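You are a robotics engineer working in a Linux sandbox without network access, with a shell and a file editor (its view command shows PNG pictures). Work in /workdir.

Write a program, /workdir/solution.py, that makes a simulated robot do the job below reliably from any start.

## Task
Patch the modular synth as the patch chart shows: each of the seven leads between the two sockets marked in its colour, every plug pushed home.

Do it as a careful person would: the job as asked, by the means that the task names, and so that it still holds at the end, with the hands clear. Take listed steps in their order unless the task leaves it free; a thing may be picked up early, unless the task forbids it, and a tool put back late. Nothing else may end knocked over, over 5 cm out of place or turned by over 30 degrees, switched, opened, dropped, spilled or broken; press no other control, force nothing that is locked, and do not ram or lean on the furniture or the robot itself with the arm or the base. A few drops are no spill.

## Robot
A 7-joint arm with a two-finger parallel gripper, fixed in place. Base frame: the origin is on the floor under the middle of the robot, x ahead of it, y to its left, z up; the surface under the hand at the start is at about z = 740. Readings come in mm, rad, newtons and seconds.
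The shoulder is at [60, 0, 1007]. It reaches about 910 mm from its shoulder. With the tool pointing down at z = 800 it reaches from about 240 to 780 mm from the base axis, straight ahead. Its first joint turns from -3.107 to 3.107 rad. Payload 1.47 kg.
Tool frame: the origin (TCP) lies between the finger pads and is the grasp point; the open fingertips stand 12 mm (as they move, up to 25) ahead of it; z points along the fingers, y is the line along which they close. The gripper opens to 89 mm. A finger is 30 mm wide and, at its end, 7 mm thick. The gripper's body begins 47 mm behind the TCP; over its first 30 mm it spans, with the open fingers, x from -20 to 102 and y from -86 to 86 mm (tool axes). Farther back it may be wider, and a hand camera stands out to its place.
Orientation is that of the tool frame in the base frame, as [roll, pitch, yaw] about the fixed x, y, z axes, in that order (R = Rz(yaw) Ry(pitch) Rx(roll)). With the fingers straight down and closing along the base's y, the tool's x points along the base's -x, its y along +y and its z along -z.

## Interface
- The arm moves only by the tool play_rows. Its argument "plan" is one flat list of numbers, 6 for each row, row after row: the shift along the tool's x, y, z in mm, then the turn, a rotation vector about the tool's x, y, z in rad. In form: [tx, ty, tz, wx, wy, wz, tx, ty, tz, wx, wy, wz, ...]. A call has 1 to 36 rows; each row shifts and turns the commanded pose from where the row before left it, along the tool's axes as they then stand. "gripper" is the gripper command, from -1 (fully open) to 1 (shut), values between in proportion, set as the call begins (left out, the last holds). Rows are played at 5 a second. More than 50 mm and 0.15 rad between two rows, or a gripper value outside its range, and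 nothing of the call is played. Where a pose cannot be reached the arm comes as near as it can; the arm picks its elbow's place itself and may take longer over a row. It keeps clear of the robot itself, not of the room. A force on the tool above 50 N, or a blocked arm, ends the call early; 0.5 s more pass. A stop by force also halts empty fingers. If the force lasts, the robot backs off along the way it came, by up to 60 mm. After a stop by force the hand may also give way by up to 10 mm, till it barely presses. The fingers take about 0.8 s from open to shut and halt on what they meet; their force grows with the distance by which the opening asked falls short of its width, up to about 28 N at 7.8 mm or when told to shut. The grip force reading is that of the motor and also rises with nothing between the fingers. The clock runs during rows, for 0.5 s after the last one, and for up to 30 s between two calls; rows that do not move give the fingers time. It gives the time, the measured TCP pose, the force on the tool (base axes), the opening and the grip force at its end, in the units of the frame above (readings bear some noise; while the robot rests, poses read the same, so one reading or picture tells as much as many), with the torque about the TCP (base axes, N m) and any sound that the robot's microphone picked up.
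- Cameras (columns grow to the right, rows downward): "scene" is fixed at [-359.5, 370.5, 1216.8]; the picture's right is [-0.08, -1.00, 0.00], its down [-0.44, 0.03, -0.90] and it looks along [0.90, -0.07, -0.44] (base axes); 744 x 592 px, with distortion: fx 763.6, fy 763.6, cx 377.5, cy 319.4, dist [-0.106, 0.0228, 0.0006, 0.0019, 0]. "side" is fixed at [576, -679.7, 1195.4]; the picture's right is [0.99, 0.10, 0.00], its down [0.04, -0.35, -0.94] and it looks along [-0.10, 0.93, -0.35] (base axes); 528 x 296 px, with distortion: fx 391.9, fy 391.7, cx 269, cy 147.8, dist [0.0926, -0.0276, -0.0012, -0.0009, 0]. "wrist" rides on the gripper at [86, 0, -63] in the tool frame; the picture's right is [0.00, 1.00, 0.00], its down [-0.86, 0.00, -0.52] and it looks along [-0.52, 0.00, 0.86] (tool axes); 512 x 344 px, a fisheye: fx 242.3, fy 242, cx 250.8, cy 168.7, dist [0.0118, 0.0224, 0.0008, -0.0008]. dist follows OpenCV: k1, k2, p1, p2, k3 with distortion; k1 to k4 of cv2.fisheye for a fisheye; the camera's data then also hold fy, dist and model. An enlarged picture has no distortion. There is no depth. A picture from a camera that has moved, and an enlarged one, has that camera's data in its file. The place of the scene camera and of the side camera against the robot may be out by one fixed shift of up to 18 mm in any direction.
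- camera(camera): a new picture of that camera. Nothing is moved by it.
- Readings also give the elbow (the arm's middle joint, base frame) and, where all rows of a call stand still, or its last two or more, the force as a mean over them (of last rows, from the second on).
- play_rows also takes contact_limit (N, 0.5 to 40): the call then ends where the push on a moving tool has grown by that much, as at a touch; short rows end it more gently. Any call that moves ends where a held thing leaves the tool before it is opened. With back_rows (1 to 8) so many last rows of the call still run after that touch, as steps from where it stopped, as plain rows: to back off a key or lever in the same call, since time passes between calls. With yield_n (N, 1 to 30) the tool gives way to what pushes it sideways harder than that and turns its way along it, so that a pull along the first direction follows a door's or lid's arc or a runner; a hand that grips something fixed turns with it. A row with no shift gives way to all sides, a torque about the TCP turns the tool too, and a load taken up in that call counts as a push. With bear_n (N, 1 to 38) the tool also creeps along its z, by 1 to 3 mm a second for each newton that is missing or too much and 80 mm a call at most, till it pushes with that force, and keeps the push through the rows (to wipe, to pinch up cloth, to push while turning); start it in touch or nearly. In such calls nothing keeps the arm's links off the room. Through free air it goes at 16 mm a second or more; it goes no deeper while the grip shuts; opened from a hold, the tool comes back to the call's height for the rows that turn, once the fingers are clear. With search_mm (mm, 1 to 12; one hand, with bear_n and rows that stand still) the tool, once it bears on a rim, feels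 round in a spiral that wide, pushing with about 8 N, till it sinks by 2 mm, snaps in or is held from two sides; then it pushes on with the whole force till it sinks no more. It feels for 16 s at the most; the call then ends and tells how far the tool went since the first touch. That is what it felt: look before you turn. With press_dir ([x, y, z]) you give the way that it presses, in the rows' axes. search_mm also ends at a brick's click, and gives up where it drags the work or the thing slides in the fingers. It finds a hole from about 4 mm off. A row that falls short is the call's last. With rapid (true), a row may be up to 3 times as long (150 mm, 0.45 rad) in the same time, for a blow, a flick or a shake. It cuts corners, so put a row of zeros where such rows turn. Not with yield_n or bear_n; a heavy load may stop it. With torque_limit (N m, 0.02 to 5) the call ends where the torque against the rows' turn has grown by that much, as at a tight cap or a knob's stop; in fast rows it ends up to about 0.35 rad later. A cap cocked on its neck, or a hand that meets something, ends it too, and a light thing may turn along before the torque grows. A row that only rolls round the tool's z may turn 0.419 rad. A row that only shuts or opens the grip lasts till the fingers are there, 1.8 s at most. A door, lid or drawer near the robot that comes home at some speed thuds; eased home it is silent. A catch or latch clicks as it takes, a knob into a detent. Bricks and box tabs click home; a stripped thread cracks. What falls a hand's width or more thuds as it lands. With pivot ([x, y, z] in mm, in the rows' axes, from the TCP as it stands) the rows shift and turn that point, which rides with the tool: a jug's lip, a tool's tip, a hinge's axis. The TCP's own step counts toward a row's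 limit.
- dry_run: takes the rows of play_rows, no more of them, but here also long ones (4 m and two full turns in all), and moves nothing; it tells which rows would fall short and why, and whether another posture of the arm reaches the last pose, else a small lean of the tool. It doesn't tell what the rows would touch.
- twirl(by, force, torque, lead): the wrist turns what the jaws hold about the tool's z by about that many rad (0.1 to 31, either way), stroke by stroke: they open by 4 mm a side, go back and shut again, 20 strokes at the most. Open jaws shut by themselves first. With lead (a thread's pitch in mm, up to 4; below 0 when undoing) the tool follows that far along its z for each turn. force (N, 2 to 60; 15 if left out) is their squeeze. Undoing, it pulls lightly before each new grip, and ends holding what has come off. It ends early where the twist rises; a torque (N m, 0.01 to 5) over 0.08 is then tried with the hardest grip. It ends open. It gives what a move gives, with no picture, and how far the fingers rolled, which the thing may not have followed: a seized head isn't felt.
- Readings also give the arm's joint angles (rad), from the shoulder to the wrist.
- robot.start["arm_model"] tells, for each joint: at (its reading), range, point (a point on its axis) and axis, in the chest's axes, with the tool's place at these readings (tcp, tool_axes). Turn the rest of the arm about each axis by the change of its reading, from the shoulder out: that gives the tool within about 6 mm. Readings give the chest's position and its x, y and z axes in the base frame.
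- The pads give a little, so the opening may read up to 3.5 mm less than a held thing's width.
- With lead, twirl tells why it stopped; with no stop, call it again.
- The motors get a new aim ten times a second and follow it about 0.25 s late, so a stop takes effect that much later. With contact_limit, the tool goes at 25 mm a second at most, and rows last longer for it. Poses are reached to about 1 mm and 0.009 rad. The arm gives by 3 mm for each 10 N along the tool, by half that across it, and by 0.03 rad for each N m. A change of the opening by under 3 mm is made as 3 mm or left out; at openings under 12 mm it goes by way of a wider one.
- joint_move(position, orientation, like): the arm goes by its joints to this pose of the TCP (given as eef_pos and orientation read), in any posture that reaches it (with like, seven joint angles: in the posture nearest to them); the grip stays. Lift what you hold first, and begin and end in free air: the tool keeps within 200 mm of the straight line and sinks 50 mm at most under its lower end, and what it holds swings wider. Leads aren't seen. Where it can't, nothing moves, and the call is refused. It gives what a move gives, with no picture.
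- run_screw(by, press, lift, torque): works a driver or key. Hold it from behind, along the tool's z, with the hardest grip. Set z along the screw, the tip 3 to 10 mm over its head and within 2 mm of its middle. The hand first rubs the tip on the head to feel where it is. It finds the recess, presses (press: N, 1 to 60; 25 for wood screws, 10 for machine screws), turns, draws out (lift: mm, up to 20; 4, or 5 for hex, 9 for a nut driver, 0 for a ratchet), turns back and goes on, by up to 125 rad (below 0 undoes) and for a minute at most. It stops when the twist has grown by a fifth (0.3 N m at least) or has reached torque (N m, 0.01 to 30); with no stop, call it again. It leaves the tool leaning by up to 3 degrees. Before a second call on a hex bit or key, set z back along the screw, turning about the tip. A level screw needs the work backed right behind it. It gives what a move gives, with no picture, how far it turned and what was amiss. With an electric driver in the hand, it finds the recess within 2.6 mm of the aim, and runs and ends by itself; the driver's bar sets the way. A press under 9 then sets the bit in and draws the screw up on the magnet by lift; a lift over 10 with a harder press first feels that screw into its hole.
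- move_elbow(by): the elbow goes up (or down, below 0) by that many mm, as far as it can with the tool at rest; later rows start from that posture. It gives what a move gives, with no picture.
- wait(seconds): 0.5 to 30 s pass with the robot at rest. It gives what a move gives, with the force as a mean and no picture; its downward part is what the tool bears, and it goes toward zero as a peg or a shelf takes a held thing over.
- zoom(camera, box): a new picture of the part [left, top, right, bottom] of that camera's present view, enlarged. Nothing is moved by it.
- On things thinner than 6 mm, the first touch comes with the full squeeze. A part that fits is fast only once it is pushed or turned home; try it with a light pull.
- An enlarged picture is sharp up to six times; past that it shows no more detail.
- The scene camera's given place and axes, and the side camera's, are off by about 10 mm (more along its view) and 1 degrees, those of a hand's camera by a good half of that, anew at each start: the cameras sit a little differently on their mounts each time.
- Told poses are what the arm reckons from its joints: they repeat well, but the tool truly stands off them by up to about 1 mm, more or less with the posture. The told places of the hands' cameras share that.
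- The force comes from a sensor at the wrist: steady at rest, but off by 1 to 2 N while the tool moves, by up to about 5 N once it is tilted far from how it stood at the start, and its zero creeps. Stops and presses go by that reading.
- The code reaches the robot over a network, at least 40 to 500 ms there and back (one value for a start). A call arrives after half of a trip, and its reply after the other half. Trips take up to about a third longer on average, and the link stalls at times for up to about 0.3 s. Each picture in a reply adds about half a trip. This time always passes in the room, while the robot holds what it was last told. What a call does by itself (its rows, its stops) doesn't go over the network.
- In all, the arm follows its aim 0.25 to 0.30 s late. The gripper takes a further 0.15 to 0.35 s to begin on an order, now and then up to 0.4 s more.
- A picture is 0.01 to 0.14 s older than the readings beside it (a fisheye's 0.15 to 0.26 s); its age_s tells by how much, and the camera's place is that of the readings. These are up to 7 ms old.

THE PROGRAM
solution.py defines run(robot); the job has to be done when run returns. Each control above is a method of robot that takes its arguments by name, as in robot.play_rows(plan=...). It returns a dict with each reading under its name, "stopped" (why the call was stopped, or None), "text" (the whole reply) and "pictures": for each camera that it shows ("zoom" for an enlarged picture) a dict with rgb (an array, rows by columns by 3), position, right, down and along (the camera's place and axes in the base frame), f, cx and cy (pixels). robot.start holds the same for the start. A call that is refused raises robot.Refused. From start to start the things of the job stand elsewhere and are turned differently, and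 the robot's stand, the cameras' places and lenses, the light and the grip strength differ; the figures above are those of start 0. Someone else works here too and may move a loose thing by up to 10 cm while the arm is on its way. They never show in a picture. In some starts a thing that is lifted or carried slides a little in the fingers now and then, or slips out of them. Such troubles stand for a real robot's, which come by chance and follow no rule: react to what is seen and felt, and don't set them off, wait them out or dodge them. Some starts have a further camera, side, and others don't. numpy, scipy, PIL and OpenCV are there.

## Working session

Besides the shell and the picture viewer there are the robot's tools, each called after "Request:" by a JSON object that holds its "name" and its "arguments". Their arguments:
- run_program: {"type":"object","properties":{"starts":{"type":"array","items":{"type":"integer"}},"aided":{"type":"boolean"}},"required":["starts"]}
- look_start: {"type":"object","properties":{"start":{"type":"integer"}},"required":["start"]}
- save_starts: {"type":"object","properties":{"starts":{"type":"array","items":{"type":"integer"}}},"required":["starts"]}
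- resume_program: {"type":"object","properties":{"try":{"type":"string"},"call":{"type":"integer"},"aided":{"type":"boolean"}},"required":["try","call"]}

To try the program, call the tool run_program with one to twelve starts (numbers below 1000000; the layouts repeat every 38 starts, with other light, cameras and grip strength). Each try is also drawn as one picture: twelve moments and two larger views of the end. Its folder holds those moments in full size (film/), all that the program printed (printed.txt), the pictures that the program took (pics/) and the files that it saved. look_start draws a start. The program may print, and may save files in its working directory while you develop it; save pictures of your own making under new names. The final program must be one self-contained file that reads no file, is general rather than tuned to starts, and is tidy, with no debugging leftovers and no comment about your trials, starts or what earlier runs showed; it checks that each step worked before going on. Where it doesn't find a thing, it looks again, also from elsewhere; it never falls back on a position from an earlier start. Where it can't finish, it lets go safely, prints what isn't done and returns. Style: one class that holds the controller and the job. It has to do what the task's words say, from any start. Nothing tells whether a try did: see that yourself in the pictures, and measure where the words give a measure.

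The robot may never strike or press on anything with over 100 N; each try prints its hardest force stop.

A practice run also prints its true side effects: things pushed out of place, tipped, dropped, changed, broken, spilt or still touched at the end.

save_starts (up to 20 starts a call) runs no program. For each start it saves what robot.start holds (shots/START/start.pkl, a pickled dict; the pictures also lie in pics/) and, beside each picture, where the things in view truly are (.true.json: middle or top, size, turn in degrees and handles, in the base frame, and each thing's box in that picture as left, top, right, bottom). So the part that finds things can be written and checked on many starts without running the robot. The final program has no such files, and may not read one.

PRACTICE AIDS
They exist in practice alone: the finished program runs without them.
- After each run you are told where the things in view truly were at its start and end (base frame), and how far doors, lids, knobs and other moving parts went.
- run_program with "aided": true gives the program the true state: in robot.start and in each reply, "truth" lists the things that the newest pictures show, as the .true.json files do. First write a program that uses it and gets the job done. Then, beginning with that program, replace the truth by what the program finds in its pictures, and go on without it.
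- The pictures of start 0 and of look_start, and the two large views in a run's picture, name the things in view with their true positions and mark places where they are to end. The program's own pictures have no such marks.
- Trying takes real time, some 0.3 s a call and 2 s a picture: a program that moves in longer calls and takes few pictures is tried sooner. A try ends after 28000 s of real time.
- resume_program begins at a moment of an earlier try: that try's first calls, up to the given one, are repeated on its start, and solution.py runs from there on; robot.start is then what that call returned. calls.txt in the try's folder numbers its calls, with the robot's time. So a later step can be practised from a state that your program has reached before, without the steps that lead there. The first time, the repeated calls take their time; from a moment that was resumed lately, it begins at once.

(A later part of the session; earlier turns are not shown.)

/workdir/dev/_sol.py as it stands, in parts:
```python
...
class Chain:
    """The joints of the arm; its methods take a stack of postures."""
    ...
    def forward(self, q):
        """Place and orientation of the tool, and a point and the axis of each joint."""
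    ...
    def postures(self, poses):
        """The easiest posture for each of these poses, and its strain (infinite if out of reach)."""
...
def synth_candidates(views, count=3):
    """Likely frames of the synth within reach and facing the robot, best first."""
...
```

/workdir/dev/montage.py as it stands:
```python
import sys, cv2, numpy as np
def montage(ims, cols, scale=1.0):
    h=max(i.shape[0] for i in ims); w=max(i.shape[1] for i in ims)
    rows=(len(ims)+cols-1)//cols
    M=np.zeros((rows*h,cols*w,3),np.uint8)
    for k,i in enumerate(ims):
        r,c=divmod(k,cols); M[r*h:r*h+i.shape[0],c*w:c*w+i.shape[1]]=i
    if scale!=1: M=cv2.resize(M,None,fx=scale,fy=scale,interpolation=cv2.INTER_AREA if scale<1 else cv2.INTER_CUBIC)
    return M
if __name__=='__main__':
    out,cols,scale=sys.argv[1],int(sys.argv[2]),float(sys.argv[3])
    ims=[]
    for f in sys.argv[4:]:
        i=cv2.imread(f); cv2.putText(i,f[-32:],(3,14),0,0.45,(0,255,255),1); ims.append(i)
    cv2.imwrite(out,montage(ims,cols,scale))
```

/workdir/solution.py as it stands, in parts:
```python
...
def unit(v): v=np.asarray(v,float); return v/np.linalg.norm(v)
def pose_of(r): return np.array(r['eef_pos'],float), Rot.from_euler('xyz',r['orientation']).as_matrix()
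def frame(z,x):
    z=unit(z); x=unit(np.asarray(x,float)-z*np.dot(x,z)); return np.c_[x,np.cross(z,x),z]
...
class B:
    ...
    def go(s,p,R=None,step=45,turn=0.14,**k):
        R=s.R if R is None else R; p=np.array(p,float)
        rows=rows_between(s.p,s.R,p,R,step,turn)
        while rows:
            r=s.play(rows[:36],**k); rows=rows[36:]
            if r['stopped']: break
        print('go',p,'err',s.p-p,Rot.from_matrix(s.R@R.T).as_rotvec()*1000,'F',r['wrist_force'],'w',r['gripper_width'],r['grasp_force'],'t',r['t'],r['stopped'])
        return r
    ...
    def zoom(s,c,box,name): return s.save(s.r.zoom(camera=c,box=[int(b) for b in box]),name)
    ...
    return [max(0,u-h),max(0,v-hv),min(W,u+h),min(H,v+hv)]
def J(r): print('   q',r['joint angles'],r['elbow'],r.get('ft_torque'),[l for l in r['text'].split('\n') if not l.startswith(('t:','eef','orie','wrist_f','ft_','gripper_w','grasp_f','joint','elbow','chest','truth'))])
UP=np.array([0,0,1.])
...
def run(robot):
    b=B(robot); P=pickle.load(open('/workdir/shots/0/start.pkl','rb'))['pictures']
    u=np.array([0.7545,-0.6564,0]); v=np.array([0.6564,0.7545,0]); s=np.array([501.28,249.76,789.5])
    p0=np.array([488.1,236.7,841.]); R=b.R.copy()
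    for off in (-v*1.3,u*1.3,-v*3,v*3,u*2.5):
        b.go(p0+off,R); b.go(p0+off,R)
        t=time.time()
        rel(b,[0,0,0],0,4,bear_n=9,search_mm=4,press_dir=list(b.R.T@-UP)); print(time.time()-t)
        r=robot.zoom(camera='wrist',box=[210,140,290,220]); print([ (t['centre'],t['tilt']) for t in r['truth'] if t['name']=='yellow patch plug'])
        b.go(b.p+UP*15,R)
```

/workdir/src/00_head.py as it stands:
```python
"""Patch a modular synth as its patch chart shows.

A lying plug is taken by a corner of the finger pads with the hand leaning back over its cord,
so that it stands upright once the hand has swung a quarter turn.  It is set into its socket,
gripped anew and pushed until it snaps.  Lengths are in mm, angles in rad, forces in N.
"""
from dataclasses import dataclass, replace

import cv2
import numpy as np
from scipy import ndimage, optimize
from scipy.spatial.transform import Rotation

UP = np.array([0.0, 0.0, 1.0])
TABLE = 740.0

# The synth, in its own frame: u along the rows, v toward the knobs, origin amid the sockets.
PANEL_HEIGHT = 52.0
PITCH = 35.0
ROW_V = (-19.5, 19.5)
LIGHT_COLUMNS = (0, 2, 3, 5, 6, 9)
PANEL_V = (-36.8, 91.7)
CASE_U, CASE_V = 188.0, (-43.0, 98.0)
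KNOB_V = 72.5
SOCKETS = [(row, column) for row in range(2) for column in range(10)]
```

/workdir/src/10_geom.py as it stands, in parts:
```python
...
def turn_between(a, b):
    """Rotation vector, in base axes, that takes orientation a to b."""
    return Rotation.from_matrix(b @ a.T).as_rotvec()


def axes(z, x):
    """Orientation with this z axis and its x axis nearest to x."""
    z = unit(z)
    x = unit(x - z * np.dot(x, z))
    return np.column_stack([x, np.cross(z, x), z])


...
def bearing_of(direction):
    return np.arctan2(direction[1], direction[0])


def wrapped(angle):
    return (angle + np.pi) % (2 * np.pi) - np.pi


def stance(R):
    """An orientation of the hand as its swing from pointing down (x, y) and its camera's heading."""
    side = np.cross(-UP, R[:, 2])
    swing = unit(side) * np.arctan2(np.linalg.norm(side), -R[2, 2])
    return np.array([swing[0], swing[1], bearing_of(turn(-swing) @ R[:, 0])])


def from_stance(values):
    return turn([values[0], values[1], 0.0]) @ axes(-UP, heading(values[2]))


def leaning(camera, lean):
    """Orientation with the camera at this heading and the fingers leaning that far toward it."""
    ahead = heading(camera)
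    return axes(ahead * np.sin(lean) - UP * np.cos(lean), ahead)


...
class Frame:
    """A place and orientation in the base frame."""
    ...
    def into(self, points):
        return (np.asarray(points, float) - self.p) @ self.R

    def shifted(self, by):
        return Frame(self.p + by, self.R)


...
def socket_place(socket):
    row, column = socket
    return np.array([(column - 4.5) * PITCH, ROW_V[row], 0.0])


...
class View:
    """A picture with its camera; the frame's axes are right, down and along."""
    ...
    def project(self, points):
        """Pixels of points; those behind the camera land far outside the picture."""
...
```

```bash
cd /workdir; cat > src/40_room.py <<'EOF'


# ---------------------------------------------------------------- keeping clear of the room

def box_points(low, high, step):
    """Points all over the faces of a box."""
    ticks = [np.linspace(a, b, int(np.ceil((b - a) / step)) + 1) for a, b in zip(low, high)]
    points = np.stack(np.meshgrid(*ticks), -1).reshape(-1, 3)
    return points[((points == low) | (points == high)).any(1)]


def box_distance(points, low, high):
    out = np.maximum(np.subtract(low, points), np.subtract(points, high))
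    return np.linalg.norm(np.maximum(out, 0), axis=-1) + np.minimum(out.max(-1), 0)


def hand_outline(opening):
    """Points on the hand, in the tool frame, and the room that each should have."""
    half = opening / 2
    fingers = np.vstack([box_points((-15, half, -10), (15, half + 8, CORNER[2]), 10),
                         box_points((-11, half, -25), (11, half + 16, 12), 16)])
    body = np.vstack([box_points(low, high, 22) for low, high in (
        ((-14, -max(54, half + 42), -75), (14, max(54, half + 42), -30)),
        ((-22, -53, -70), (22, 53, -42)), ((-32, -53, -110), (32, 53, -70)),
        ((-39, -50, -180), (39, 50, -110)), ((-58, -22, -122), (-30, 22, -72)),
        ((72, -14, -92), (107, 14, -44)), ((40, -8, -122), (72, 8, -90)))])
    points = np.vstack([fingers, fingers * [1, -1, 1], body])
    return points, np.where(np.arange(len(points)) < 2 * len(fingers), 0.0, 4.0)


def link_spheres(joint_points, tool_places):
    """Centres of spheres of LINK_RADIUS that cover forearm and wrist."""
    elbow, wrist, flange = joint_points[:, 3], joint_points[:, 5], joint_points[:, 6]
    back = unit(flange - tool_places)
    return np.stack([elbow + (wrist - elbow) * share for share in (0.3, 0.55, 0.8, 1.0)]
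                    + [flange + back * 50, flange + back * 95], 1)


@dataclass
class Room:
    """What stands in the way: table, synth, chart, standing plugs and the unknown to the sides."""
    synth: Frame
    chart: Frame
    column: np.ndarray
    plugs: tuple = ()

    def distance(self, points, near=None):
        """How far points are from all but the table; around `near` nothing unknown stands."""
        local = self.synth.into(points)
        gap = np.minimum(box_distance(local, (-CASE_U, CASE_V[0], -99), (CASE_U, CASE_V[1], 2)),
                         box_distance(local, (-170, KNOB_V - 12, 0), (170, KNOB_V + 12, 20)))
        gap = np.minimum(gap, box_distance(self.chart.into(points), *CHART_BOX))
        gap = np.minimum(gap, np.maximum(np.linalg.norm(points[..., :2] - self.column[:2], axis=-1) - 85,
                                         points[..., 2] - self.column[2] - 80))
        for socket in self.plugs:
            off = local - socket_place(socket)
            radial = np.linalg.norm(off[..., :2], axis=-1) - BARREL_RADIUS
            gap = np.minimum(gap, np.maximum(radial, off[..., 2] - PLUG_BACK - 4))
        aside = np.maximum(WORK_U - np.abs(local[..., 0]), points[..., 2] - TABLE - UNKNOWN_HEIGHT)
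        if near is not None:
            aside = np.maximum(aside, 115 - np.linalg.norm((points - near)[..., :2], axis=-1))
        return np.minimum(np.minimum(gap, aside), WORK_V - local[..., 1])

    def clearance(self, poses, opening, spheres=None, near=None):
        """The room to spare at each pose, for the hand and, if given, for the links' spheres."""
        outline, room = hand_outline(opening)
        points = np.array([pose.out(outline) for pose in poses])
        gap = (np.minimum(self.distance(points, near), points[..., 2] - TABLE + 4) - room).min(1)
        if spheres is not None:
            links = np.minimum(self.distance(spheres, near), spheres[..., 2] - TABLE)
            gap = np.minimum(gap, links.min(1) - LINK_RADIUS)
        return gap

    def hides(self, eye, point):
        line = point + np.linspace(0.06, 1, 40)[:, None] * (eye - point)
        return self.distance(line, point).min() < 0


def glide(start, goal, winding=0):
    """Poses, a row apart, from start to goal; the camera's heading takes so many extra turns."""
    a, b = stance(start.R), stance(goal.R)
    b[2] = a[2] + wrapped(b[2] - a[2]) + 2 * np.pi * winding
    count = int(max(np.linalg.norm(goal.p - start.p) / 45,
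                    np.hypot(np.linalg.norm(b[:2] - a[:2]), b[2] - a[2]) / 0.135)) + 1
    while True:
        poses = [Frame(start.p + (goal.p - start.p) * share, from_stance(a + (b - a) * share))
                 for share in np.arange(count + 1) / count]
        if max(np.linalg.norm(turn_between(p.R, q.R)) for p, q in zip(poses, poses[1:])) < 0.145:
            return poses[1:]
        count += 1


def rows_along(start, poses):
    rows = []
    for pose in poses:
        rows.append(np.r_[start.into(pose.p), turn_between(start.R, pose.R) @ start.R])
        start = pose
    return rows
EOF
python3 - <<'EOF'
s=open('/workdir/src/00_head.py').read()
s+='''
# The chart, in its own frame: amid the sockets of its drawing, x to the right, y up along it.
CHART_BOX = ((-215, -240, -25), (215, 130, 6))

# A plug, along its axis from the barrel's front shoulder.
PIN_LENGTH, PIN_RADIUS = 14.0, 1.75
BARREL_LENGTH, BARREL_RADIUS = 24.0, 5.0
PLUG_BACK = 36.0

# The hand: the rear corner of the fingertips in the tool frame.
CORNER = np.array([-15.0, 0.0, 25.5])
LINK_RADIUS = 58.0

# Beyond this far to the synth's side, things up to this height may stand; behind it is the wall.
WORK_U, WORK_V, UNKNOWN_HEIGHT = 400.0, 330.0, 170.0
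'''
open('/workdir/src/00_head.py','w').write(s)
EOF
cat > src/60_job.py <<'EOF'


# ---------------------------------------------------------------- the controller and the job

class Failed(Exception):
    """A step did not work."""


class Patcher:
    def __init__(self, robot):
        self.robot = robot
        self.chain = Chain.of(robot.start)
        self.note(robot.start)
        self.wrist = View.of(robot.start["pictures"]["wrist"])
        self.eye = Frame(self.tool.into(self.wrist.frame.p), self.tool.R.T @ self.wrist.frame.R)
        self.mount = np.zeros(6)
        self.room = None

    # ------------------------------------------------------------ moving

    def note(self, reply):
        self.reply = reply
        self.tool = Frame(np.array(reply["eef_pos"], float),
                          Rotation.from_euler("xyz", reply["orientation"]).as_matrix())
        self.joints = np.array(reply["joint angles"], float)
        self.force = np.array(reply["wrist_force"], float)
        self.opening = reply["gripper_width"]

    def play(self, rows, opening=None, **options):
        """Play rows; returns why they were stopped, if they were."""
        if opening is not None:
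            options["gripper"] = float(np.clip(1 - opening / 44.5, -1, 1))
        for first in range(0, len(rows), 36):
            self.note(self.robot.play_rows(plan=np.ravel(rows[first:first + 36]).tolist(), **options))
            if self.reply["stopped"]:
                return self.reply["stopped"]
        return None

    def follow(self, poses, still=0, **options):
        return self.play(rows_along(self.tool, poses) + [np.zeros(6)] * still, **options)

    def spare(self, poses, postures, opening, near=None):
        places, _, points, _ = self.chain.forward(postures)
        return self.room.clearance(poses, opening, link_spheres(points, places), near)

    def route(self, start, joints, goal, opening, near=None, heights=(0, 60, 140, 260), longest=1.6 * np.pi):
        """The cheapest clear way to a pose, as (cost, poses, last posture), or None."""
        ends = self.room.clearance([start, goal], opening, near=near)
        best = None
        turning = wrapped(stance(goal.R)[2] - stance(start.R)[2])
        for winding in (0, -np.sign(turning)):
            if abs(turning + 2 * np.pi * winding) > longest:
                continue
            for height in heights:
                level = min(start.p[2], goal.p[2]) + height
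                stops = [start] + [end.shifted(UP * (level - end.p[2])) if level > end.p[2] + 5 else None
                                   for end in (start, goal)] + [goal]
                poses = glide(start, stops[1]) if stops[1] else []
                poses += glide(stops[1] or start, stops[2] or goal, winding)
                poses += glide(stops[2], goal) if stops[2] else []
                places = np.array([pose.p for pose in poses])
                need = np.min([ends[k] + 0.1 * np.linalg.norm(places - end.p, axis=1) - 2
                               for k, end in enumerate((start, goal))] + [np.full(len(poses), 15.0)], 0)
                if (self.room.clearance(poses, opening, near=near) < need).any():
                    continue
                track, strain = self.chain.follow([poses], joints)
                if strain[0] > 2.5 or (self.spare(poses, track[0], opening, near) < np.minimum(need, 0)).any():
                    continue
                cost = 0.02 * len(poses) + 0.5 * strain[0] + self.chain.strain(track[:, -1])[0][0]
                if best is None or cost < best[0]:
                    best = cost, poses, track[0, -1]
                break
        return best

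    def travel(self, goal, opening=None, near=None, still=0):
        """Go to a pose through free air."""
        width = max(self.opening, opening or 0)
        way = self.route(self.tool, self.joints, goal, width, near)
        if way is None:
            raise Failed("no clear way")
        stopped = self.follow(way[1], still, opening=opening)
        if stopped:
            raise Failed(stopped)

    # ------------------------------------------------------------ looking

    def eye_pose(self, target, distance, camera, lean, slant=0.3):
        """A pose whose camera sees the target, past the fingertips, from this distance."""
        R = leaning(camera, lean)
        return Frame(target - R @ (self.eye.p + distance * np.array([-np.sin(slant), 0, np.cos(slant)])), R)

    def picture(self, target, radius):
        """An enlarged picture of what lies within a radius of the target, with its told camera."""
        camera = replace(self.wrist, frame=Frame(self.tool.out(self.eye.p), self.tool.R @ self.eye.R))
        size = np.array(camera.rgb.shape[1::-1])
        middle = np.clip(camera.project(target), 20, size - 20)
        half = max(22.0, camera.focal[0] * np.arctan2(radius, np.linalg.norm(target - camera.frame.p)))
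        reach = np.minimum(half, np.minimum(middle, size - middle))
        reach[1] = min(reach[1], 0.7 * half)
        box = np.round(np.r_[middle - reach, middle + reach]).astype(int).tolist()
        return View.of(self.robot.zoom(camera="wrist", box=box)["pictures"]["zoom"])
EOF
cat > dev/mk.py <<'EOF'
import sys,glob
src=''.join(open(f).read() for f in sorted(glob.glob('/workdir/src/*.py')))
for n in sys.argv[1:]: src+='\n\n'+open(f'/workdir/dev/{n}.py').read()
compile(src,'solution.py','exec'); open('/workdir/solution.py','w').write(src); print(len(src.splitlines()),'lines')
EOF
cat > dev/rec.py <<'EOF'
import pickle, time, sys, os
np.set_printoptions(precision=2, suppress=True, linewidth=200)
class Rec:
    """dev proxy: logs calls and keeps replies"""
    def __init__(s, robot, n=0):
        s._r=robot; s.start=robot.start; s.Refused=robot.Refused; s.n=n; s.log=[]; s.t0=time.time(); s.truth=robot.start.get('truth'); s.quiet=False
    def __getattr__(s, name):
        f=getattr(s._r,name)
        def call(**k):
            s.n+=1; t=time.time()
            r=f(**k)
            s.log.append((s.n,name,k,r))
            if r.get('truth') is not None and r.get('pictures'): s.truth=r['truth']
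            if not s.quiet:
                o={a:(np.round(b,2).tolist() if isinstance(b,(list,float)) else b) for a,b in k.items() if a!='plan'}
                if 'eef_pos' in r: print(f"   [{s.n} t={r['t']} rt={time.time()-s.t0:.0f}] {name} {len(k.get('plan',[]))//6} {o} p={r['eef_pos']} F={r['wrist_force']} w={r['gripper_width']} q={np.round(r['joint angles'],1).tolist()}", r.get('heard',''), (r['stopped'] or '')[:70], r.get('fell short',''))
                else: print(f"   [{s.n}] {name} {o}", r['text'][:200] if name=='dry_run' else '')
            return r
        return call
    def dump(s, name='log.pkl'):
        pickle.dump((s.start,s.log),open(name,'wb'))
EOF
cat > dev/e4.py <<'EOF'
def run(robot):
    rb=Rec(robot); j=Patcher(rb)
    try:
        V=[View.of(robot.start['pictures'][k]) for k in ('scene','wrist')]
        syn=synth_candidates(V)[0]; front=bearing_of(-syn.R[:,1])
        lean=np.radians(27); n=-syn.R[:,1]*np.cos(lean)+UP*np.sin(lean)
        j.room=Room(syn,Frame(syn.out([0,225,145]),axes(n,syn.R[:,0])),j.chain.points[0])
        j.play([np.zeros(6)],opening=89)
        for u,v,z,cam,lean,dist,rad,sl in ((0,0,0,0,-10,330,210,.3),(0,225,145,0,-45,380,240,.42),(-100,0,0,-25,-30,170,100,.45),(100,0,0,25,-30,170,100,.45),
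              (0,0,0,0,-30,170,100,.45),(0,0,0,90,0,260,170,.3),(290,-30,-50,90,0,400,260,.3),(0,-160,-50,90,0,400,260,.3),(-290,-30,-50,-90,0,400,260,.3)):
            T=syn.out([u,v,z]); g=j.eye_pose(T,dist,front+np.radians(cam),np.radians(lean),sl)
            t=time.time()
            try: j.travel(g,still=2)
            except Failed as e: print('FAILED',e,j.room.clearance([g],89)); continue
            print('goal err',j.tool.p-g.p,turn_between(j.tool.R,g.R)*1000, j.chain.postures([g]))
            j.picture(T,rad)
        g=j.eye_pose(syn.out([200,-100,-50]),400,front+np.radians(100),0)
        q,_=j.chain.postures([g]); print(q)
        r=rb.joint_move(position=g.p.tolist(),orientation=Rotation.from_matrix(g.R).as_euler('xyz').tolist(),like=q[0].tolist()); print(r['text'][:700]); j.note(r)
        print(rb.dry_run(plan=[0,0,50,0,0,0,0,0,0,0,0,-1.0])['text'][:300])
    finally: rb.dump()
EOF
python3 dev/mk.py rec e4
```

```text
623 lines
```

Request:
{"name": "run_program", "arguments": {"starts": [0,1,9,12], "aided": true}}

```text
start 0: the program ran to its end; ended at 36 s after 14 calls; force stops 0; side effects: none; picture: runs/012_start0/film.png
truly, at the start (base frame, mm): red patch lead middle [283.0, 505.0, 742.0]; red patch plug middle [331.0, 419.0, 745.0], turned -135.0 degrees; red patch plug middle [364.0, 448.0, 745.0], turned -135.0 degrees; yellow patch lead middle [489.0, -21.0, 742.0]; yellow patch plug middle [442.0, 67.0, 745.0], turned -162.0 degrees; yellow patch plug middle [485.0, 79.0, 745.0], turned -162.0 degrees; purple patch lead middle [802.0, -9.0, 742.0]; purple patch plug middle [735.0, 65.0, 745.0], turned -148.0 degrees; purple patch plug middle [773.0, 86.0, 745.0], turned -147.0 degrees; blue patch lead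 middle [153.0, 332.0, 742.0]; blue patch plug middle [233.0, 273.0, 745.0], turned -111.0 degrees; blue patch plug middle [250.0, 314.0, 745.0], turned -111.0 degrees; green patch lead middle [442.0, 588.0, 742.0]; green patch plug middle [495.0, 503.0, 745.0], turned -132.0 degrees; green patch plug middle [526.0, 534.0, 745.0], turned -132.0 degrees; orange patch lead middle [719.0, -47.0, 742.0]
truly, at the end (base frame, mm): red patch lead middle [283.0, 505.0, 742.0]; red patch plug middle [331.0, 419.0, 745.0], turned -135.0 degrees; red patch plug middle [364.0, 448.0, 745.0], turned -135.0 degrees; yellow patch lead middle [489.0, -21.0, 742.0]; yellow patch plug middle [442.0, 67.0, 745.0], turned -162.0 degrees; yellow patch plug middle [485.0, 79.0, 745.0], turned -162.0 degrees; purple patch lead middle [802.0, -9.0, 742.0]; purple patch plug middle [735.0, 65.0, 745.0], turned -148.0 degrees; purple patch plug middle [773.0, 86.0, 745.0], turned -147.0 degrees; blue patch lead middle [153.0, 332.0, 742.0]; blue patch plug middle [233.0, 273.0, 745.0], turned -111.0 degrees; blue patch plug middle [250.0, 314.0, 745.0], turned -111.0 degrees; green patch lead middle [442.0, 588.0, 742.0]; green patch plug middle [495.0, 503.0, 745.0], turned -132.0 degrees; green patch plug middle [526.0, 534.0, 745.0], turned -132.0 degrees; orange patch lead middle [719.0, -47.0, 742.0]
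220.99]
   [2 t=6.3 rt=8] play_rows 8 {} p=[391.3, 267.6, 875.8] F=[-0.7, 1.1, -1.5] w=88.8 q=[0.4, -0.2, 0.2, 2.8, -0.5, 0.1, -2.4]   
goal err [-0.3  -0.02  0.28] [-1.42 -0.25 -2.6 ] (array([[ 0.37, -0.2 ,  0.26,  2.76, -0.56,  0.08, -2.41]]), array([0.04]))
   [3] zoom {'camera': 'wrist', 'box': [122, 56, 379, 236]} 
FAILED no clear way [51.93]
   [4 t=11.4 rt=11] play_rows 18 {} p=[478.4, 193.2, 875.5] F=[-0.5, 0.8, -1.3] w=88.8 q=[1.8, -1.0, -1.5, 2.5, -1.4, 0.7, -2.8]   
goal err [-0.26  0.05 -0.02] [ 1.57 -0.61  1.82] (array([[ 0.52, -0.07, -0.08,  2.56,  0.9 ,  0.27,  1.87]]), array([0.08]))
   [5] zoom {'camera': 'wrist', 'box': [122, 56, 379, 236]} 
   [6 t=20.2 rt=15] play_rows 36 {} p=[493.9, 225.5, 976.5] F=[-0.2, -0.2, -0.2] w=88.8 q=[2.4, -0.2, -1.9, 1.9, -0.2, 1.2, 1.3]   
   [7 t=21.5 rt=16] play_rows 2 {} p=[493.8, 225.6, 976.6] F=[-0.1, -0.2, -0.1] w=88.8 q=[2.4, -0.2, -1.9, 1.9, -0.2, 1.2, 1.3]   
goal err [ 0.73 -0.41 -0.19] [-1.58 -1.3   1.32] (array([[0.48, 0.06, 0.  , 1.95, 0.  , 1.14, 1.16]]), array([0.]))
   [8] zoom {'camera': 'wrist', 'box': [111, 12, 391, 208]} 
FAILED no clear way [125.03]
   [9 t=24.3 rt=18] play_rows 7 {} p=[423.6, 76.3, 1061.1] F=[-0.3, -0.2, -0.1] w=88.8 q=[2.4, 0.5, -2.4, 2.1, 0.3, 1.4, 0.6]   
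goal err [-0.93  0.67  0.57] [ 1.24 -1.    3.32] (array([[ 0.2 , -0.36,  0.  ,  2.13,  0.  ,  1.37,  0.89]]), array([0.01]))
   [10] zoom {'camera': 'wrist', 'box': [111, 11, 390, 206]} 
   [11 t=31.1 rt=22] play_rows 26 {} p=[230.1, 398.3, 1060.5] F=[-0.1, -0.1, -0.4] w=88.8 q=[2.9, 0.5, -2.0, 1.9, 0.5, 1.5, -1.7]   
goal err [-0.42 -0.92 -0.03] [ 2.83  2.86 -2.08] (array([[ 1.17, -0.15,  0.  ,  1.94,  0.  ,  1.36, -1.29]]), array([0.]))
   [12] zoom {'camera': 'wrist', 'box': [112, 11, 391, 206]} 
[[ 0.    0.3  -0.    1.4   0.    1.45  0.51]]
   [13 t=35.9 rt=24] joint_move 0 {'position': [620.82, 1.08, 1060.53], 'orientation': [3.14, 0.0, -0.51], 'like': [0.0, 0.3, -0.0, 1.4, 0.0, 1.45, 0.51]} p=[621.4, 0.5, 1060.3] F=[-0.2, 0.1, -0.2] w=88.8 q=[0.0, 0.3, -0.0, 1.4, 0.0, 1.5, 0.5]   
t: 35.9
eef_pos: [621.4, 0.5, 1060.3]
orientation: [3.141, 0.002, -0.51]
wrist_force: [-0.2, 0.1, -0.2]
ft_torque: [-0.03, -0.02, 0.0]
gripper_width: 88.8
grasp_force: 0.0
joint angles: [0.014, 0.298, -0.016, 1.393, 0.005, 1.452, 0.506]
elbow: [196.1, 1.2, 1271.9]
chest position: [-0.2, -0.1, 1007.1]
chest axes: [[1.0, -0.0001, 0.0], [0.0001, 1.0, 0.0], [0.0, 0.0, 1.0]]
   [14] dry_run {} every row is in reach
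every row is in reach

start 1: the program ran to its end; ended at 39 s after 18 calls; force stops 0; side effects: none; picture: runs/012_start1/film.png
truly, at the start (base frame, mm): red patch lead middle [328.0, 577.0, 744.0]; red patch plug middle [381.0, 492.0, 745.0], turned -138.0 degrees; red patch plug middle [408.0, 523.0, 745.0], turned -50.0 degrees; yellow patch lead middle [671.0, -27.0, 742.0]; yellow patch plug middle [603.0, 46.0, 745.0], turned -148.0 degrees; yellow patch plug middle [641.0, 68.0, 745.0], turned -147.0 degrees; purple patch lead middle [867.0, 93.0, 742.0]; purple patch plug middle [790.0, 156.0, 745.0], turned -140.0 degrees; purple patch plug middle [825.0, 183.0, 745.0], turned -139.0 degrees; blue patch lead middle [307.0, 375.0, 742.0]; blue patch plug middle [372.0, 300.0, 745.0], turned -124.0 degrees; blue patch plug middle [398.0, 335.0, 745.0], turned -124.0 degrees; green patch lead middle [374.0, 606.0, 744.0]; green patch plug middle [451.0, 551.0, 745.0], turned -109.0 degrees; green patch plug middle [476.0, 585.0, 745.0], turned -131.0 degrees; orange patch lead middle [794.0, 31.0, 742.0]
truly, at the end (base frame, mm): red patch lead middle [328.0, 577.0, 744.0]; red patch plug middle [381.0, 492.0, 745.0], turned -138.0 degrees; red patch plug middle [408.0, 523.0, 745.0], turned -50.0 degrees; yellow patch lead middle [671.0, -27.0, 742.0]; yellow patch plug middle [603.0, 46.0, 745.0], turned -148.0 degrees; yellow patch plug middle [641.0, 68.0, 745.0], turned -147.0 degrees; purple patch lead middle [867.0, 93.0, 742.0]; purple patch plug middle [790.0, 156.0, 745.0], turned -140.0 degrees; purple patch plug middle [825.0, 183.0, 745.0], turned -139.0 degrees; blue patch lead middle [307.0, 375.0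, 742.0]; blue patch plug middle [372.0, 300.0, 745.0], turned -124.0 degrees; blue patch plug middle [398.0, 335.0, 745.0], turned -124.0 degrees; green patch lead middle [374.0, 606.0, 744.0]; green patch plug middle [451.0, 551.0, 745.0], turned -109.0 degrees; green patch plug middle [476.0, 585.0, 745.0], turned -131.0 degrees; orange patch lead middle [794.0, 31.0, 742.0]
, 387, 234]} 
   [6 t=11.9 rt=11] play_rows 8 {} p=[487.1, 373.6, 874.2] F=[0.1, -0.1, 0.4] w=88.9 q=[2.8, -0.5, -2.0, 2.1, -1.3, 0.6, -1.8]   
goal err [ 0.63 -0.37 -1.03] [ 1.75  4.26 -0.73] (array([[ 0.91,  0.23, -0.2 ,  2.23, -0.62,  0.24, -2.2 ]]), array([0.05]))
   [7] zoom {'camera': 'wrist', 'box': [123, 56, 382, 237]} 
FAILED no clear way [51.64]
   [8 t=14.5 rt=13] play_rows 6 {} p=[565.8, 290.7, 876.2] F=[0.1, -0.1, -0.2] w=88.9 q=[2.4, -0.7, -1.9, 2.1, -1.2, 0.5, -2.7]   
goal err [0.58 0.21 0.97] [-1.69 -3.94 -0.49] (array([[0.36, 0.26, 0.18, 2.2 , 0.46, 0.2 , 2.45]]), array([0.03]))
   [9] zoom {'camera': 'wrist', 'box': [122, 55, 380, 235]} 
   [10 t=23.3 rt=17] play_rows 36 {} p=[583.1, 319.9, 975.6] F=[0.3, -0.8, 0.0] w=88.9 q=[3.0, -0.7, -2.1, 1.3, -0.6, 1.4, 1.7]   
   [11 t=24.5 rt=18] play_rows 2 {} p=[583.3, 320.6, 976.4] F=[0.2, 0.1, 0.1] w=88.9 q=[3.0, -0.7, -2.1, 1.3, -0.6, 1.4, 1.7]   
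goal err [-0.53 -0.3  -0.42] [-3.25  1.83 -3.4 ] (array([[ 0.55,  0.5 , -0.  ,  1.33,  0.  ,  1.31,  1.33]]), array([0.03]))
   [12] zoom {'camera': 'wrist', 'box': [111, 11, 392, 208]} 
FAILED no clear way [125.06]
   [13 t=27.3 rt=20] play_rows 7 {} p=[499.4, 179.5, 1060.9] F=[0.0, 0.6, 0.0] w=88.9 q=[1.9, -0.2, -1.4, 1.8, -0.2, 1.4, 1.3]   
goal err [-0.54  0.99  0.34] [5.37 0.27 5.61] (array([[ 0.39, -0.02, -0.  ,  1.79,  0.  ,  1.37,  1.17]]), array([0.]))
   [14] zoom {'camera': 'wrist', 'box': [111, 12, 390, 208]} 
   [15 t=34.9 rt=24] play_rows 26 {} p=[340.0, 521.8, 1060.9] F=[-0.1, -0.3, 0.2] w=88.9 q=[1.4, 0.5, -0.5, 1.2, 0.2, 1.5, -1.4]   
goal err [-0.64 -0.4   0.34] [1.83 0.99 0.2 ] (array([[ 1.08,  0.43, -0.  ,  1.2 ,  0.  ,  1.51, -1.28]]), array([0.02]))
   [16] zoom {'camera': 'wrist', 'box': [112, 12, 391, 207]} 
[[ 0.13  0.66 -0.    0.84  0.    1.64  0.74]]
   [17 t=39.0 rt=26] joint_move 0 {'position': [687.5, 83.88, 1060.56], 'orientation': [3.14, 0.0, -0.61], 'like': [0.13, 0.66, -0.0, 0.84, 0.0, 1.64, 0.74]} p=[687.5, 83.4, 1060.9] F=[-0.2, 0.5, 0.2] w=88.9 q=[0.1, 0.7, -0.0, 0.8, 0.0, 1.6, 0.7]   
t: 39.0
eef_pos: [687.5, 83.4, 1060.9]
orientation: [3.138, 0.0, -0.61]
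wrist_force: [-0.2, 0.5, 0.2]
ft_torque: [-0.07, -0.03, -0.01]
gripper_width: 88.9
grasp_force: 0.0
joint angles: [0.14, 0.663, -0.014, 0.834, 0.007, 1.646, 0.738]
elbow: [279.9, 30.0, 1204.9]
chest position: [0.0, -0.0, 1006.9]
chest axes: [[1.0, -0.0001, 0.0], [0.0001, 1.0, 0.0], [0.0, 0.0, 1.0]]
   [18] dry_run {} every row is in reach
every row is in reach

start 9: the program ran to its end; ended at 36 s after 19 calls; force stops 0; side effects: none; picture: runs/012_start9/film.png
truly, at the start (base frame, mm): red patch lead middle [464.0, 294.0, 744.0]; red patch plug middle [462.0, 195.0, 745.0], turned -44.0 degrees; red patch plug middle [505.0, 202.0, 745.0], turned 13.0 degrees; yellow patch lead middle [421.0, -251.0, 742.0]; yellow patch plug middle [347.0, -184.0, 745.0], turned -143.0 degrees; yellow patch plug middle [384.0, -158.0, 745.0], turned -135.0 degrees; purple patch lead middle [713.0, -409.0, 742.0]; purple patch plug middle [648.0, -332.0, 745.0], turned -150.0 degrees; purple patch plug middle [687.0, -312.0, 745.0], turned -149.0 degrees; blue patch lead middle [337.0, 193.0, 742.0]; blue patch plug middle [293.0, 104.0, 745.0], turned 168.0 degrees; blue patch plug middle [335.0, 94.0, 745.0], turned 167.0 degrees; green patch lead middle [580.0, 282.0, 742.0]; green patch plug middle [558.0, 184.0, 745.0], turned -176.0 degrees; green patch plug middle [602.0, 184.0, 745.0], turned -176.0 degrees; orange patch lead middle [461.0, -475.0, 742.0]
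truly, at the end (base frame, mm): red patch lead middle [464.0, 294.0, 744.0]; red patch plug middle [462.0, 195.0, 745.0], turned -44.0 degrees; red patch plug middle [505.0, 202.0, 745.0], turned 13.0 degrees; yellow patch lead middle [421.0, -251.0, 742.0]; yellow patch plug middle [347.0, -184.0, 745.0], turned -143.0 degrees; yellow patch plug middle [384.0, -158.0, 745.0], turned -135.0 degrees; purple patch lead middle [713.0, -409.0, 742.0]; purple patch plug middle [648.0, -332.0, 745.0], turned -150.0 degrees; purple patch plug middle [687.0, -312.0, 745.0], turned -149.0 degrees; blue patch lead middle [337.0, 193.0, 742.0]; blue patch plug middle [293.0, 104.0, 745.0], turned 168.0 degrees; blue patch plug middle [335.0, 94.0, 745.0], turned 167.0 degrees; green patch lead middle [580.0, 282.0, 742.0]; green patch plug middle [558.0, 184.0, 745.0], turned -176.0 degrees; green patch plug middle [602.0, 184.0, 745.0], turned -176.0 degrees; orange patch lead middle [461.0, -475.0, 742.0]
]   
goal err [ 0.75  0.64 -0.68] [-1.76  0.88 -0.78] (array([[-0.48, -0.11, -0.07,  2.56,  0.88,  0.52,  1.51]]), array([0.08]))
   [7] zoom {'camera': 'wrist', 'box': [121, 56, 380, 237]} 
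   [8 t=13.1 rt=13] play_rows 6 {} p=[460.2, -76.8, 875.4] F=[0.0, 0.1, 0.0] w=88.7 q=[-1.3, -0.7, 1.3, 2.7, 1.5, 0.6, 2.0]   
goal err [-0.34 -0.75  0.22] [-1.22  1.54  4.08] (array([[-0.37, -0.26,  0.32,  2.81,  0.74,  0.07,  2.47]]), array([0.09]))
   [9] zoom {'camera': 'wrist', 'box': [123, 56, 381, 236]} 
   [10 t=17.6 rt=15] play_rows 15 {} p=[495.5, -71.0, 977.0] F=[-0.3, 0.6, -0.3] w=88.7 q=[-1.6, -0.4, 1.3, 2.1, 0.4, 1.2, 1.2]   
goal err [-0.08  0.35  0.31] [ 4.81 -2.11  0.49] (array([[-0.16, -0.1 , -0.  ,  2.12, -0.  ,  1.12,  1.51]]), array([0.]))
   [11] zoom {'camera': 'wrist', 'box': [110, 12, 391, 209]} 
   [12 t=20.9 rt=17] play_rows 10 {} p=[432.0, -397.7, 1058.3] F=[-0.1, 0.4, 0.3] w=88.7 q=[-1.7, 0.4, 1.1, 1.5, -0.4, 1.5, 1.1]   
goal err [ 0.89  0.07 -2.13] [-2.82  1.9  -1.51] (array([[-0.82,  0.23, -0.  ,  1.49, -0.  ,  1.42,  0.86]]), array([0.01]))
   [13] zoom {'camera': 'wrist', 'box': [111, 12, 392, 208]} 
   [14 t=24.1 rt=19] play_rows 10 {} p=[333.0, -96.2, 1061.2] F=[-0.4, 0.6, 0.3] w=88.7 q=[-1.5, -1.0, 0.7, 2.3, 0.6, 1.7, 0.7]   
goal err [ 0.87 -0.43  0.77] [-0.17 -1.58  0.48] (array([[-0.34, -0.65, -0.  ,  2.35, -0.  ,  1.45,  1.34]]), array([0.04]))
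   [15] zoom {'camera': 'wrist', 'box': [112, 13, 391, 208]} 
   [16 t=30.9 rt=23] play_rows 26 {} p=[499.4, 244.2, 1061.4] F=[0.4, 0.4, 0.1] w=88.7 q=[-1.5, -0.3, 1.8, 1.7, 0.3, 1.4, -1.1]   
goal err [0.18 0.16 0.97] [-2.16 -1.37  3.07] (array([[ 0.51,  0.08, -0.  ,  1.68, -0.  ,  1.38, -0.96]]), array([0.]))
   [17] zoom {'camera': 'wrist', 'box': [112, 13, 390, 208]} 
[[-0.76 -0.14 -0.    1.93 -0.    1.36  0.74]]
   [18 t=35.2 rt=26] joint_move 0 {'position': [376.6, -301.1, 1060.43], 'orientation': [3.14, 0.0, -1.5], 'like': [-0.76, -0.14, -0.0, 1.93, -0.0, 1.36, 0.74]} p=[376.1, -300.9, 1061.8] F=[0.0, 0.3, 0.6] w=88.7 q=[-0.7, -0.1, -0.0, 1.9, 0.0, 1.4, 0.7]   
t: 35.2
eef_pos: [376.1, -300.9, 1061.8]
orientation: [-3.138, 0.0, -1.501]
wrist_force: [0.0, 0.3, 0.6]
ft_torque: [-0.05, -0.01, 0.0]
gripper_width: 88.7
grasp_force: 0.1
joint angles: [-0.745, -0.147, -0.016, 1.929, 0.0, 1.358, 0.74]
elbow: [66.1, -6.9, 1305.2]
chest position: [-0.0, 0.0, 1007.1]
chest axes: [[1.0, 0.0, 0.0], [0.0, 1.0, 0.0], [0.0, 0.0, 1.0]]
   [19] dry_run {} every row is in reach
every row is in reach

start 12: the program ran to its end; ended at 37 s after 18 calls; force stops 0; side effects: none; picture: runs/012_start12/film.png
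truly, at the start (base frame, mm): red patch lead middle [404.0, 240.0, 742.0]; red patch plug middle [413.0, 141.0, 745.0], turned -159.0 degrees; red patch plug middle [455.0, 154.0, 745.0], turned -160.0 degrees; yellow patch lead middle [244.0, -307.0, 742.0]; yellow patch plug middle [266.0, -209.0, 745.0], turned 157.0 degrees; yellow patch plug middle [306.0, -228.0, 745.0], turned 158.0 degrees; purple patch lead middle [503.0, -485.0, 742.0]; purple patch plug middle [475.0, -390.0, 745.0], turned -174.0 degrees; purple patch plug middle [518.0, -386.0, 745.0], turned -173.0 degrees; blue patch lead middle [231.0, 91.0, 742.0]; blue patch plug middle [243.0, -8.0, 745.0], turned -158.0 degrees; blue patch plug middle [285.0, 7.0, 745.0], turned -158.0 degrees; green patch lead middle [512.0, 201.0, 742.0]; green patch plug middle [490.0, 103.0, 745.0], turned -177.0 degrees; green patch plug middle [534.0, 103.0, 745.0], turned -177.0 degrees; orange patch lead middle [407.0, -493.0, 742.0]
truly, at the end (base frame, mm): red patch lead middle [404.0, 240.0, 742.0]; red patch plug middle [413.0, 141.0, 745.0], turned -159.0 degrees; red patch plug middle [455.0, 154.0, 745.0], turned -160.0 degrees; yellow patch lead middle [244.0, -307.0, 742.0]; yellow patch plug middle [266.0, -209.0, 745.0], turned 157.0 degrees; yellow patch plug middle [306.0, -228.0, 745.0], turned 158.0 degrees; purple patch lead middle [503.0, -485.0, 742.0]; purple patch plug middle [475.0, -390.0, 745.0], turned -174.0 degrees; purple patch plug middle [518.0, -386.0, 745.0], turned -173.0 degrees; blue patch lead middle [231.0, 91.0, 742.0]; blue patch plug middle [243.0, -8.0, 745.0], turned -158.0 degrees; blue patch plug middle [285.0, 7.0, 745.0], turned -158.0 degrees; green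 patch lead middle [512.0, 201.0, 742.0]; green patch plug middle [490.0, 103.0, 745.0], turned -177.0 degrees; green patch plug middle [534.0, 103.0, 745.0], turned -177.0 degrees; orange patch lead middle [407.0, -493.0, 742.0]
1.85]
FAILED no clear way [51.85]
   [6 t=10.7 rt=11] play_rows 7 {} p=[359.7, -133.0, 874.6] F=[-0.9, -1.1, 1.5] w=89.0 q=[0.5, -1.5, -1.3, 2.9, -1.5, 1.1, -2.7]   
goal err [-1.06  1.02 -0.83] [ 0.53  0.37 -1.47] (array([[-0.31, -0.62, -0.16,  3.06,  0.47,  0.24,  2.31]]), array([0.61]))
   [7] zoom {'camera': 'wrist', 'box': [121, 58, 378, 238]} 
   [8 t=19.1 rt=15] play_rows 36 {} p=[392.6, -127.3, 1015.6] F=[-0.1, 0.0, 0.2] w=89.0 q=[0.0, -0.5, -0.3, 2.3, -0.2, 1.2, 0.9]   
   [9 t=21.2 rt=16] play_rows 7 {} p=[396.6, -126.4, 977.2] F=[0.1, -0.1, -0.2] w=89.0 q=[-0.0, -0.4, -0.3, 2.4, -0.1, 1.1, 1.4]   
goal err [ 0.31 -0.51  0.51] [-5.02 -0.33 -0.16] (array([[-0.36, -0.38, -0.  ,  2.39,  0.  ,  1.13,  1.26]]), array([0.01]))
   [10] zoom {'camera': 'wrist', 'box': [111, 11, 391, 207]} 
   [11 t=24.1 rt=18] play_rows 10 {} p=[349.5, -454.8, 1061.3] F=[0.1, -0.1, 0.0] w=89.0 q=[-0.4, 0.3, -0.7, 1.5, 0.2, 1.4, 0.5]   
goal err [0.51 0.44 0.87] [ 3.03  0.44 -3.16] (array([[-1.  ,  0.21,  0.  ,  1.51,  0.  ,  1.42,  0.62]]), array([0.]))
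   [12] zoom {'camera': 'wrist', 'box': [112, 12, 391, 208]} 
   [13 t=27.0 rt=20] play_rows 10 {} p=[234.5, -158.5, 1060.3] F=[0.1, -0.2, -0.2] w=89.0 q=[-0.3, -0.9, -0.3, 2.4, -0.2, 1.6, 1.2]   
goal err [ 0.16  0.33 -0.13] [ 3.96 -0.8  -2.16] (array([[-0.74, -0.85,  0.  ,  2.45,  0.  ,  1.54,  0.88]]), array([0.07]))
   [14] zoom {'camera': 'wrist', 'box': [111, 13, 390, 208]} 
   [15 t=33.5 rt=23] play_rows 26 {} p=[383.6, 187.1, 1061.8] F=[-0.3, -0.1, -0.2] w=89.0 q=[0.9, -0.4, -0.3, 2.1, -0.1, 1.4, -0.9]   
goal err [ 2.5  -1.28  1.37] [-1.96  0.7   8.44] (array([[ 0.53, -0.36,  0.  ,  2.13,  0.  ,  1.37, -0.99]]), array([0.01]))
   [16] zoom {'camera': 'wrist', 'box': [110, 12, 389, 207]} 
[[-1.   -0.17  0.    1.96  0.    1.36  0.44]]
   [17 t=36.6 rt=26] joint_move 0 {'position': [289.4, -361.36, 1060.43], 'orientation': [3.14, 0.0, -1.45], 'like': [-1.0, -0.17, 0.0, 1.96, 0.0, 1.36, 0.44]} p=[288.8, -361.5, 1060.7] F=[0.0, -0.5, 0.1] w=89.0 q=[-1.0, -0.2, -0.0, 2.0, -0.0, 1.4, 0.4]   
t: 36.6
eef_pos: [288.8, -361.5, 1060.7]
orientation: [-3.14, 0.002, -1.452]
wrist_force: [0.0, -0.5, 0.1]
ft_torque: [0.06, 0.0, 0.0]
gripper_width: 89.0
grasp_force: 0.1
joint angles: [-0.96, -0.175, -0.044, 1.958, -0.003, 1.358, 0.45]
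elbow: [59.0, -1.9, 1305.1]
chest position: [-0.1, 0.0, 1007.0]
chest axes: [[1.0, -0.0001, 0.0], [0.0001, 1.0, 0.0], [0.0, 0.0, 1.0]]
   [18] dry_run {} every row is in reach
every row is in reach
```

```bash
cd /workdir; python3 dev/montage.py dev/out/m.png 5 0.75 runs/012_start9/pics/*zoom.png runs/012_start12/pics/*zoom.png; head -c 1500 runs/012_start0/printed.txt
```

```text
   [1 t=3.6 rt=7] play_rows 1 {'gripper': -1.0} p=[446.6, 251.8, 1037.4] F=[0.2, 0.0, 0.1] w=88.8 q=[0.6, -0.1, -0.0, 1.9, -0.0, 1.3, -2.6]   
FAILED no clear way [217.28]
FAILED no clear way [220.99]
   [2 t=6.3 rt=8] play_rows 8 {} p=[391.3, 267.6, 875.8] F=[-0.7, 1.1, -1.5] w=88.8 q=[0.4, -0.2, 0.2, 2.8, -0.5, 0.1, -2.4]   
goal err [-0.3  -0.02  0.28] [-1.42 -0.25 -2.6 ] (array([[ 0.37, -0.2 ,  0.26,  2.76, -0.56,  0.08, -2.41]]), array([0.04]))
   [3] zoom {'camera': 'wrist', 'box': [122, 56, 379, 236]} 
FAILED no clear way [51.93]
   [4 t=11.4 rt=11] play_rows 18 {} p=[478.4, 193.2, 875.5] F=[-0.5, 0.8, -1.3] w=88.8 q=[1.8, -1.0, -1.5, 2.5, -1.4, 0.7, -2.8]   
goal err [-0.26  0.05 -0.02] [ 1.57 -0.61  1.82] (array([[ 0.52, -0.07, -0.08,  2.56,  0.9 ,  0.27,  1.87]]), array([0.08]))
   [5] zoom {'camera': 'wrist', 'box': [122, 56, 379, 236]} 
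   [6 t=20.2 rt=15] play_rows 36 {} p=[493.9, 225.5, 976.5] F=[-0.2, -0.2, -0.2] w=88.8 q=[2.4, -0.2, -1.9, 1.9, -0.2, 1.2, 1.3]   
   [7 t=21.5 rt=16] play_rows 2 {} p=[493.8, 225.6, 976.6] F=[-0.1, -0.2, -0.1] w=88.8 q=[2.4, -0.2, -1.9, 1.9, -0.2, 1.2, 1.3]   
goal err [ 0.73 -0.41 -0.19] [-1.58 -1.3   1.32] (array([[0.48, 0.06, 0.  , 1.95, 0.  , 1.14, 1.16]]), array([0.]))
   [8] zoom {'camera': 'wrist', 'box': [111, 12, 391, 208]} 
FAILED no clear way [125.03]
   [9 t=24.3 rt=18] play_rows 7 {} p=[423.6, 76.3, 1061.1] F=[-0.3, -0.2, -0.1] w=88.8 q=[2.4, 0.5, -2.4, 2.1, 0.3, 1.4, 0.6]   
goal err [-0.93  0.67  0.57] [ 1.24 -1.  
```

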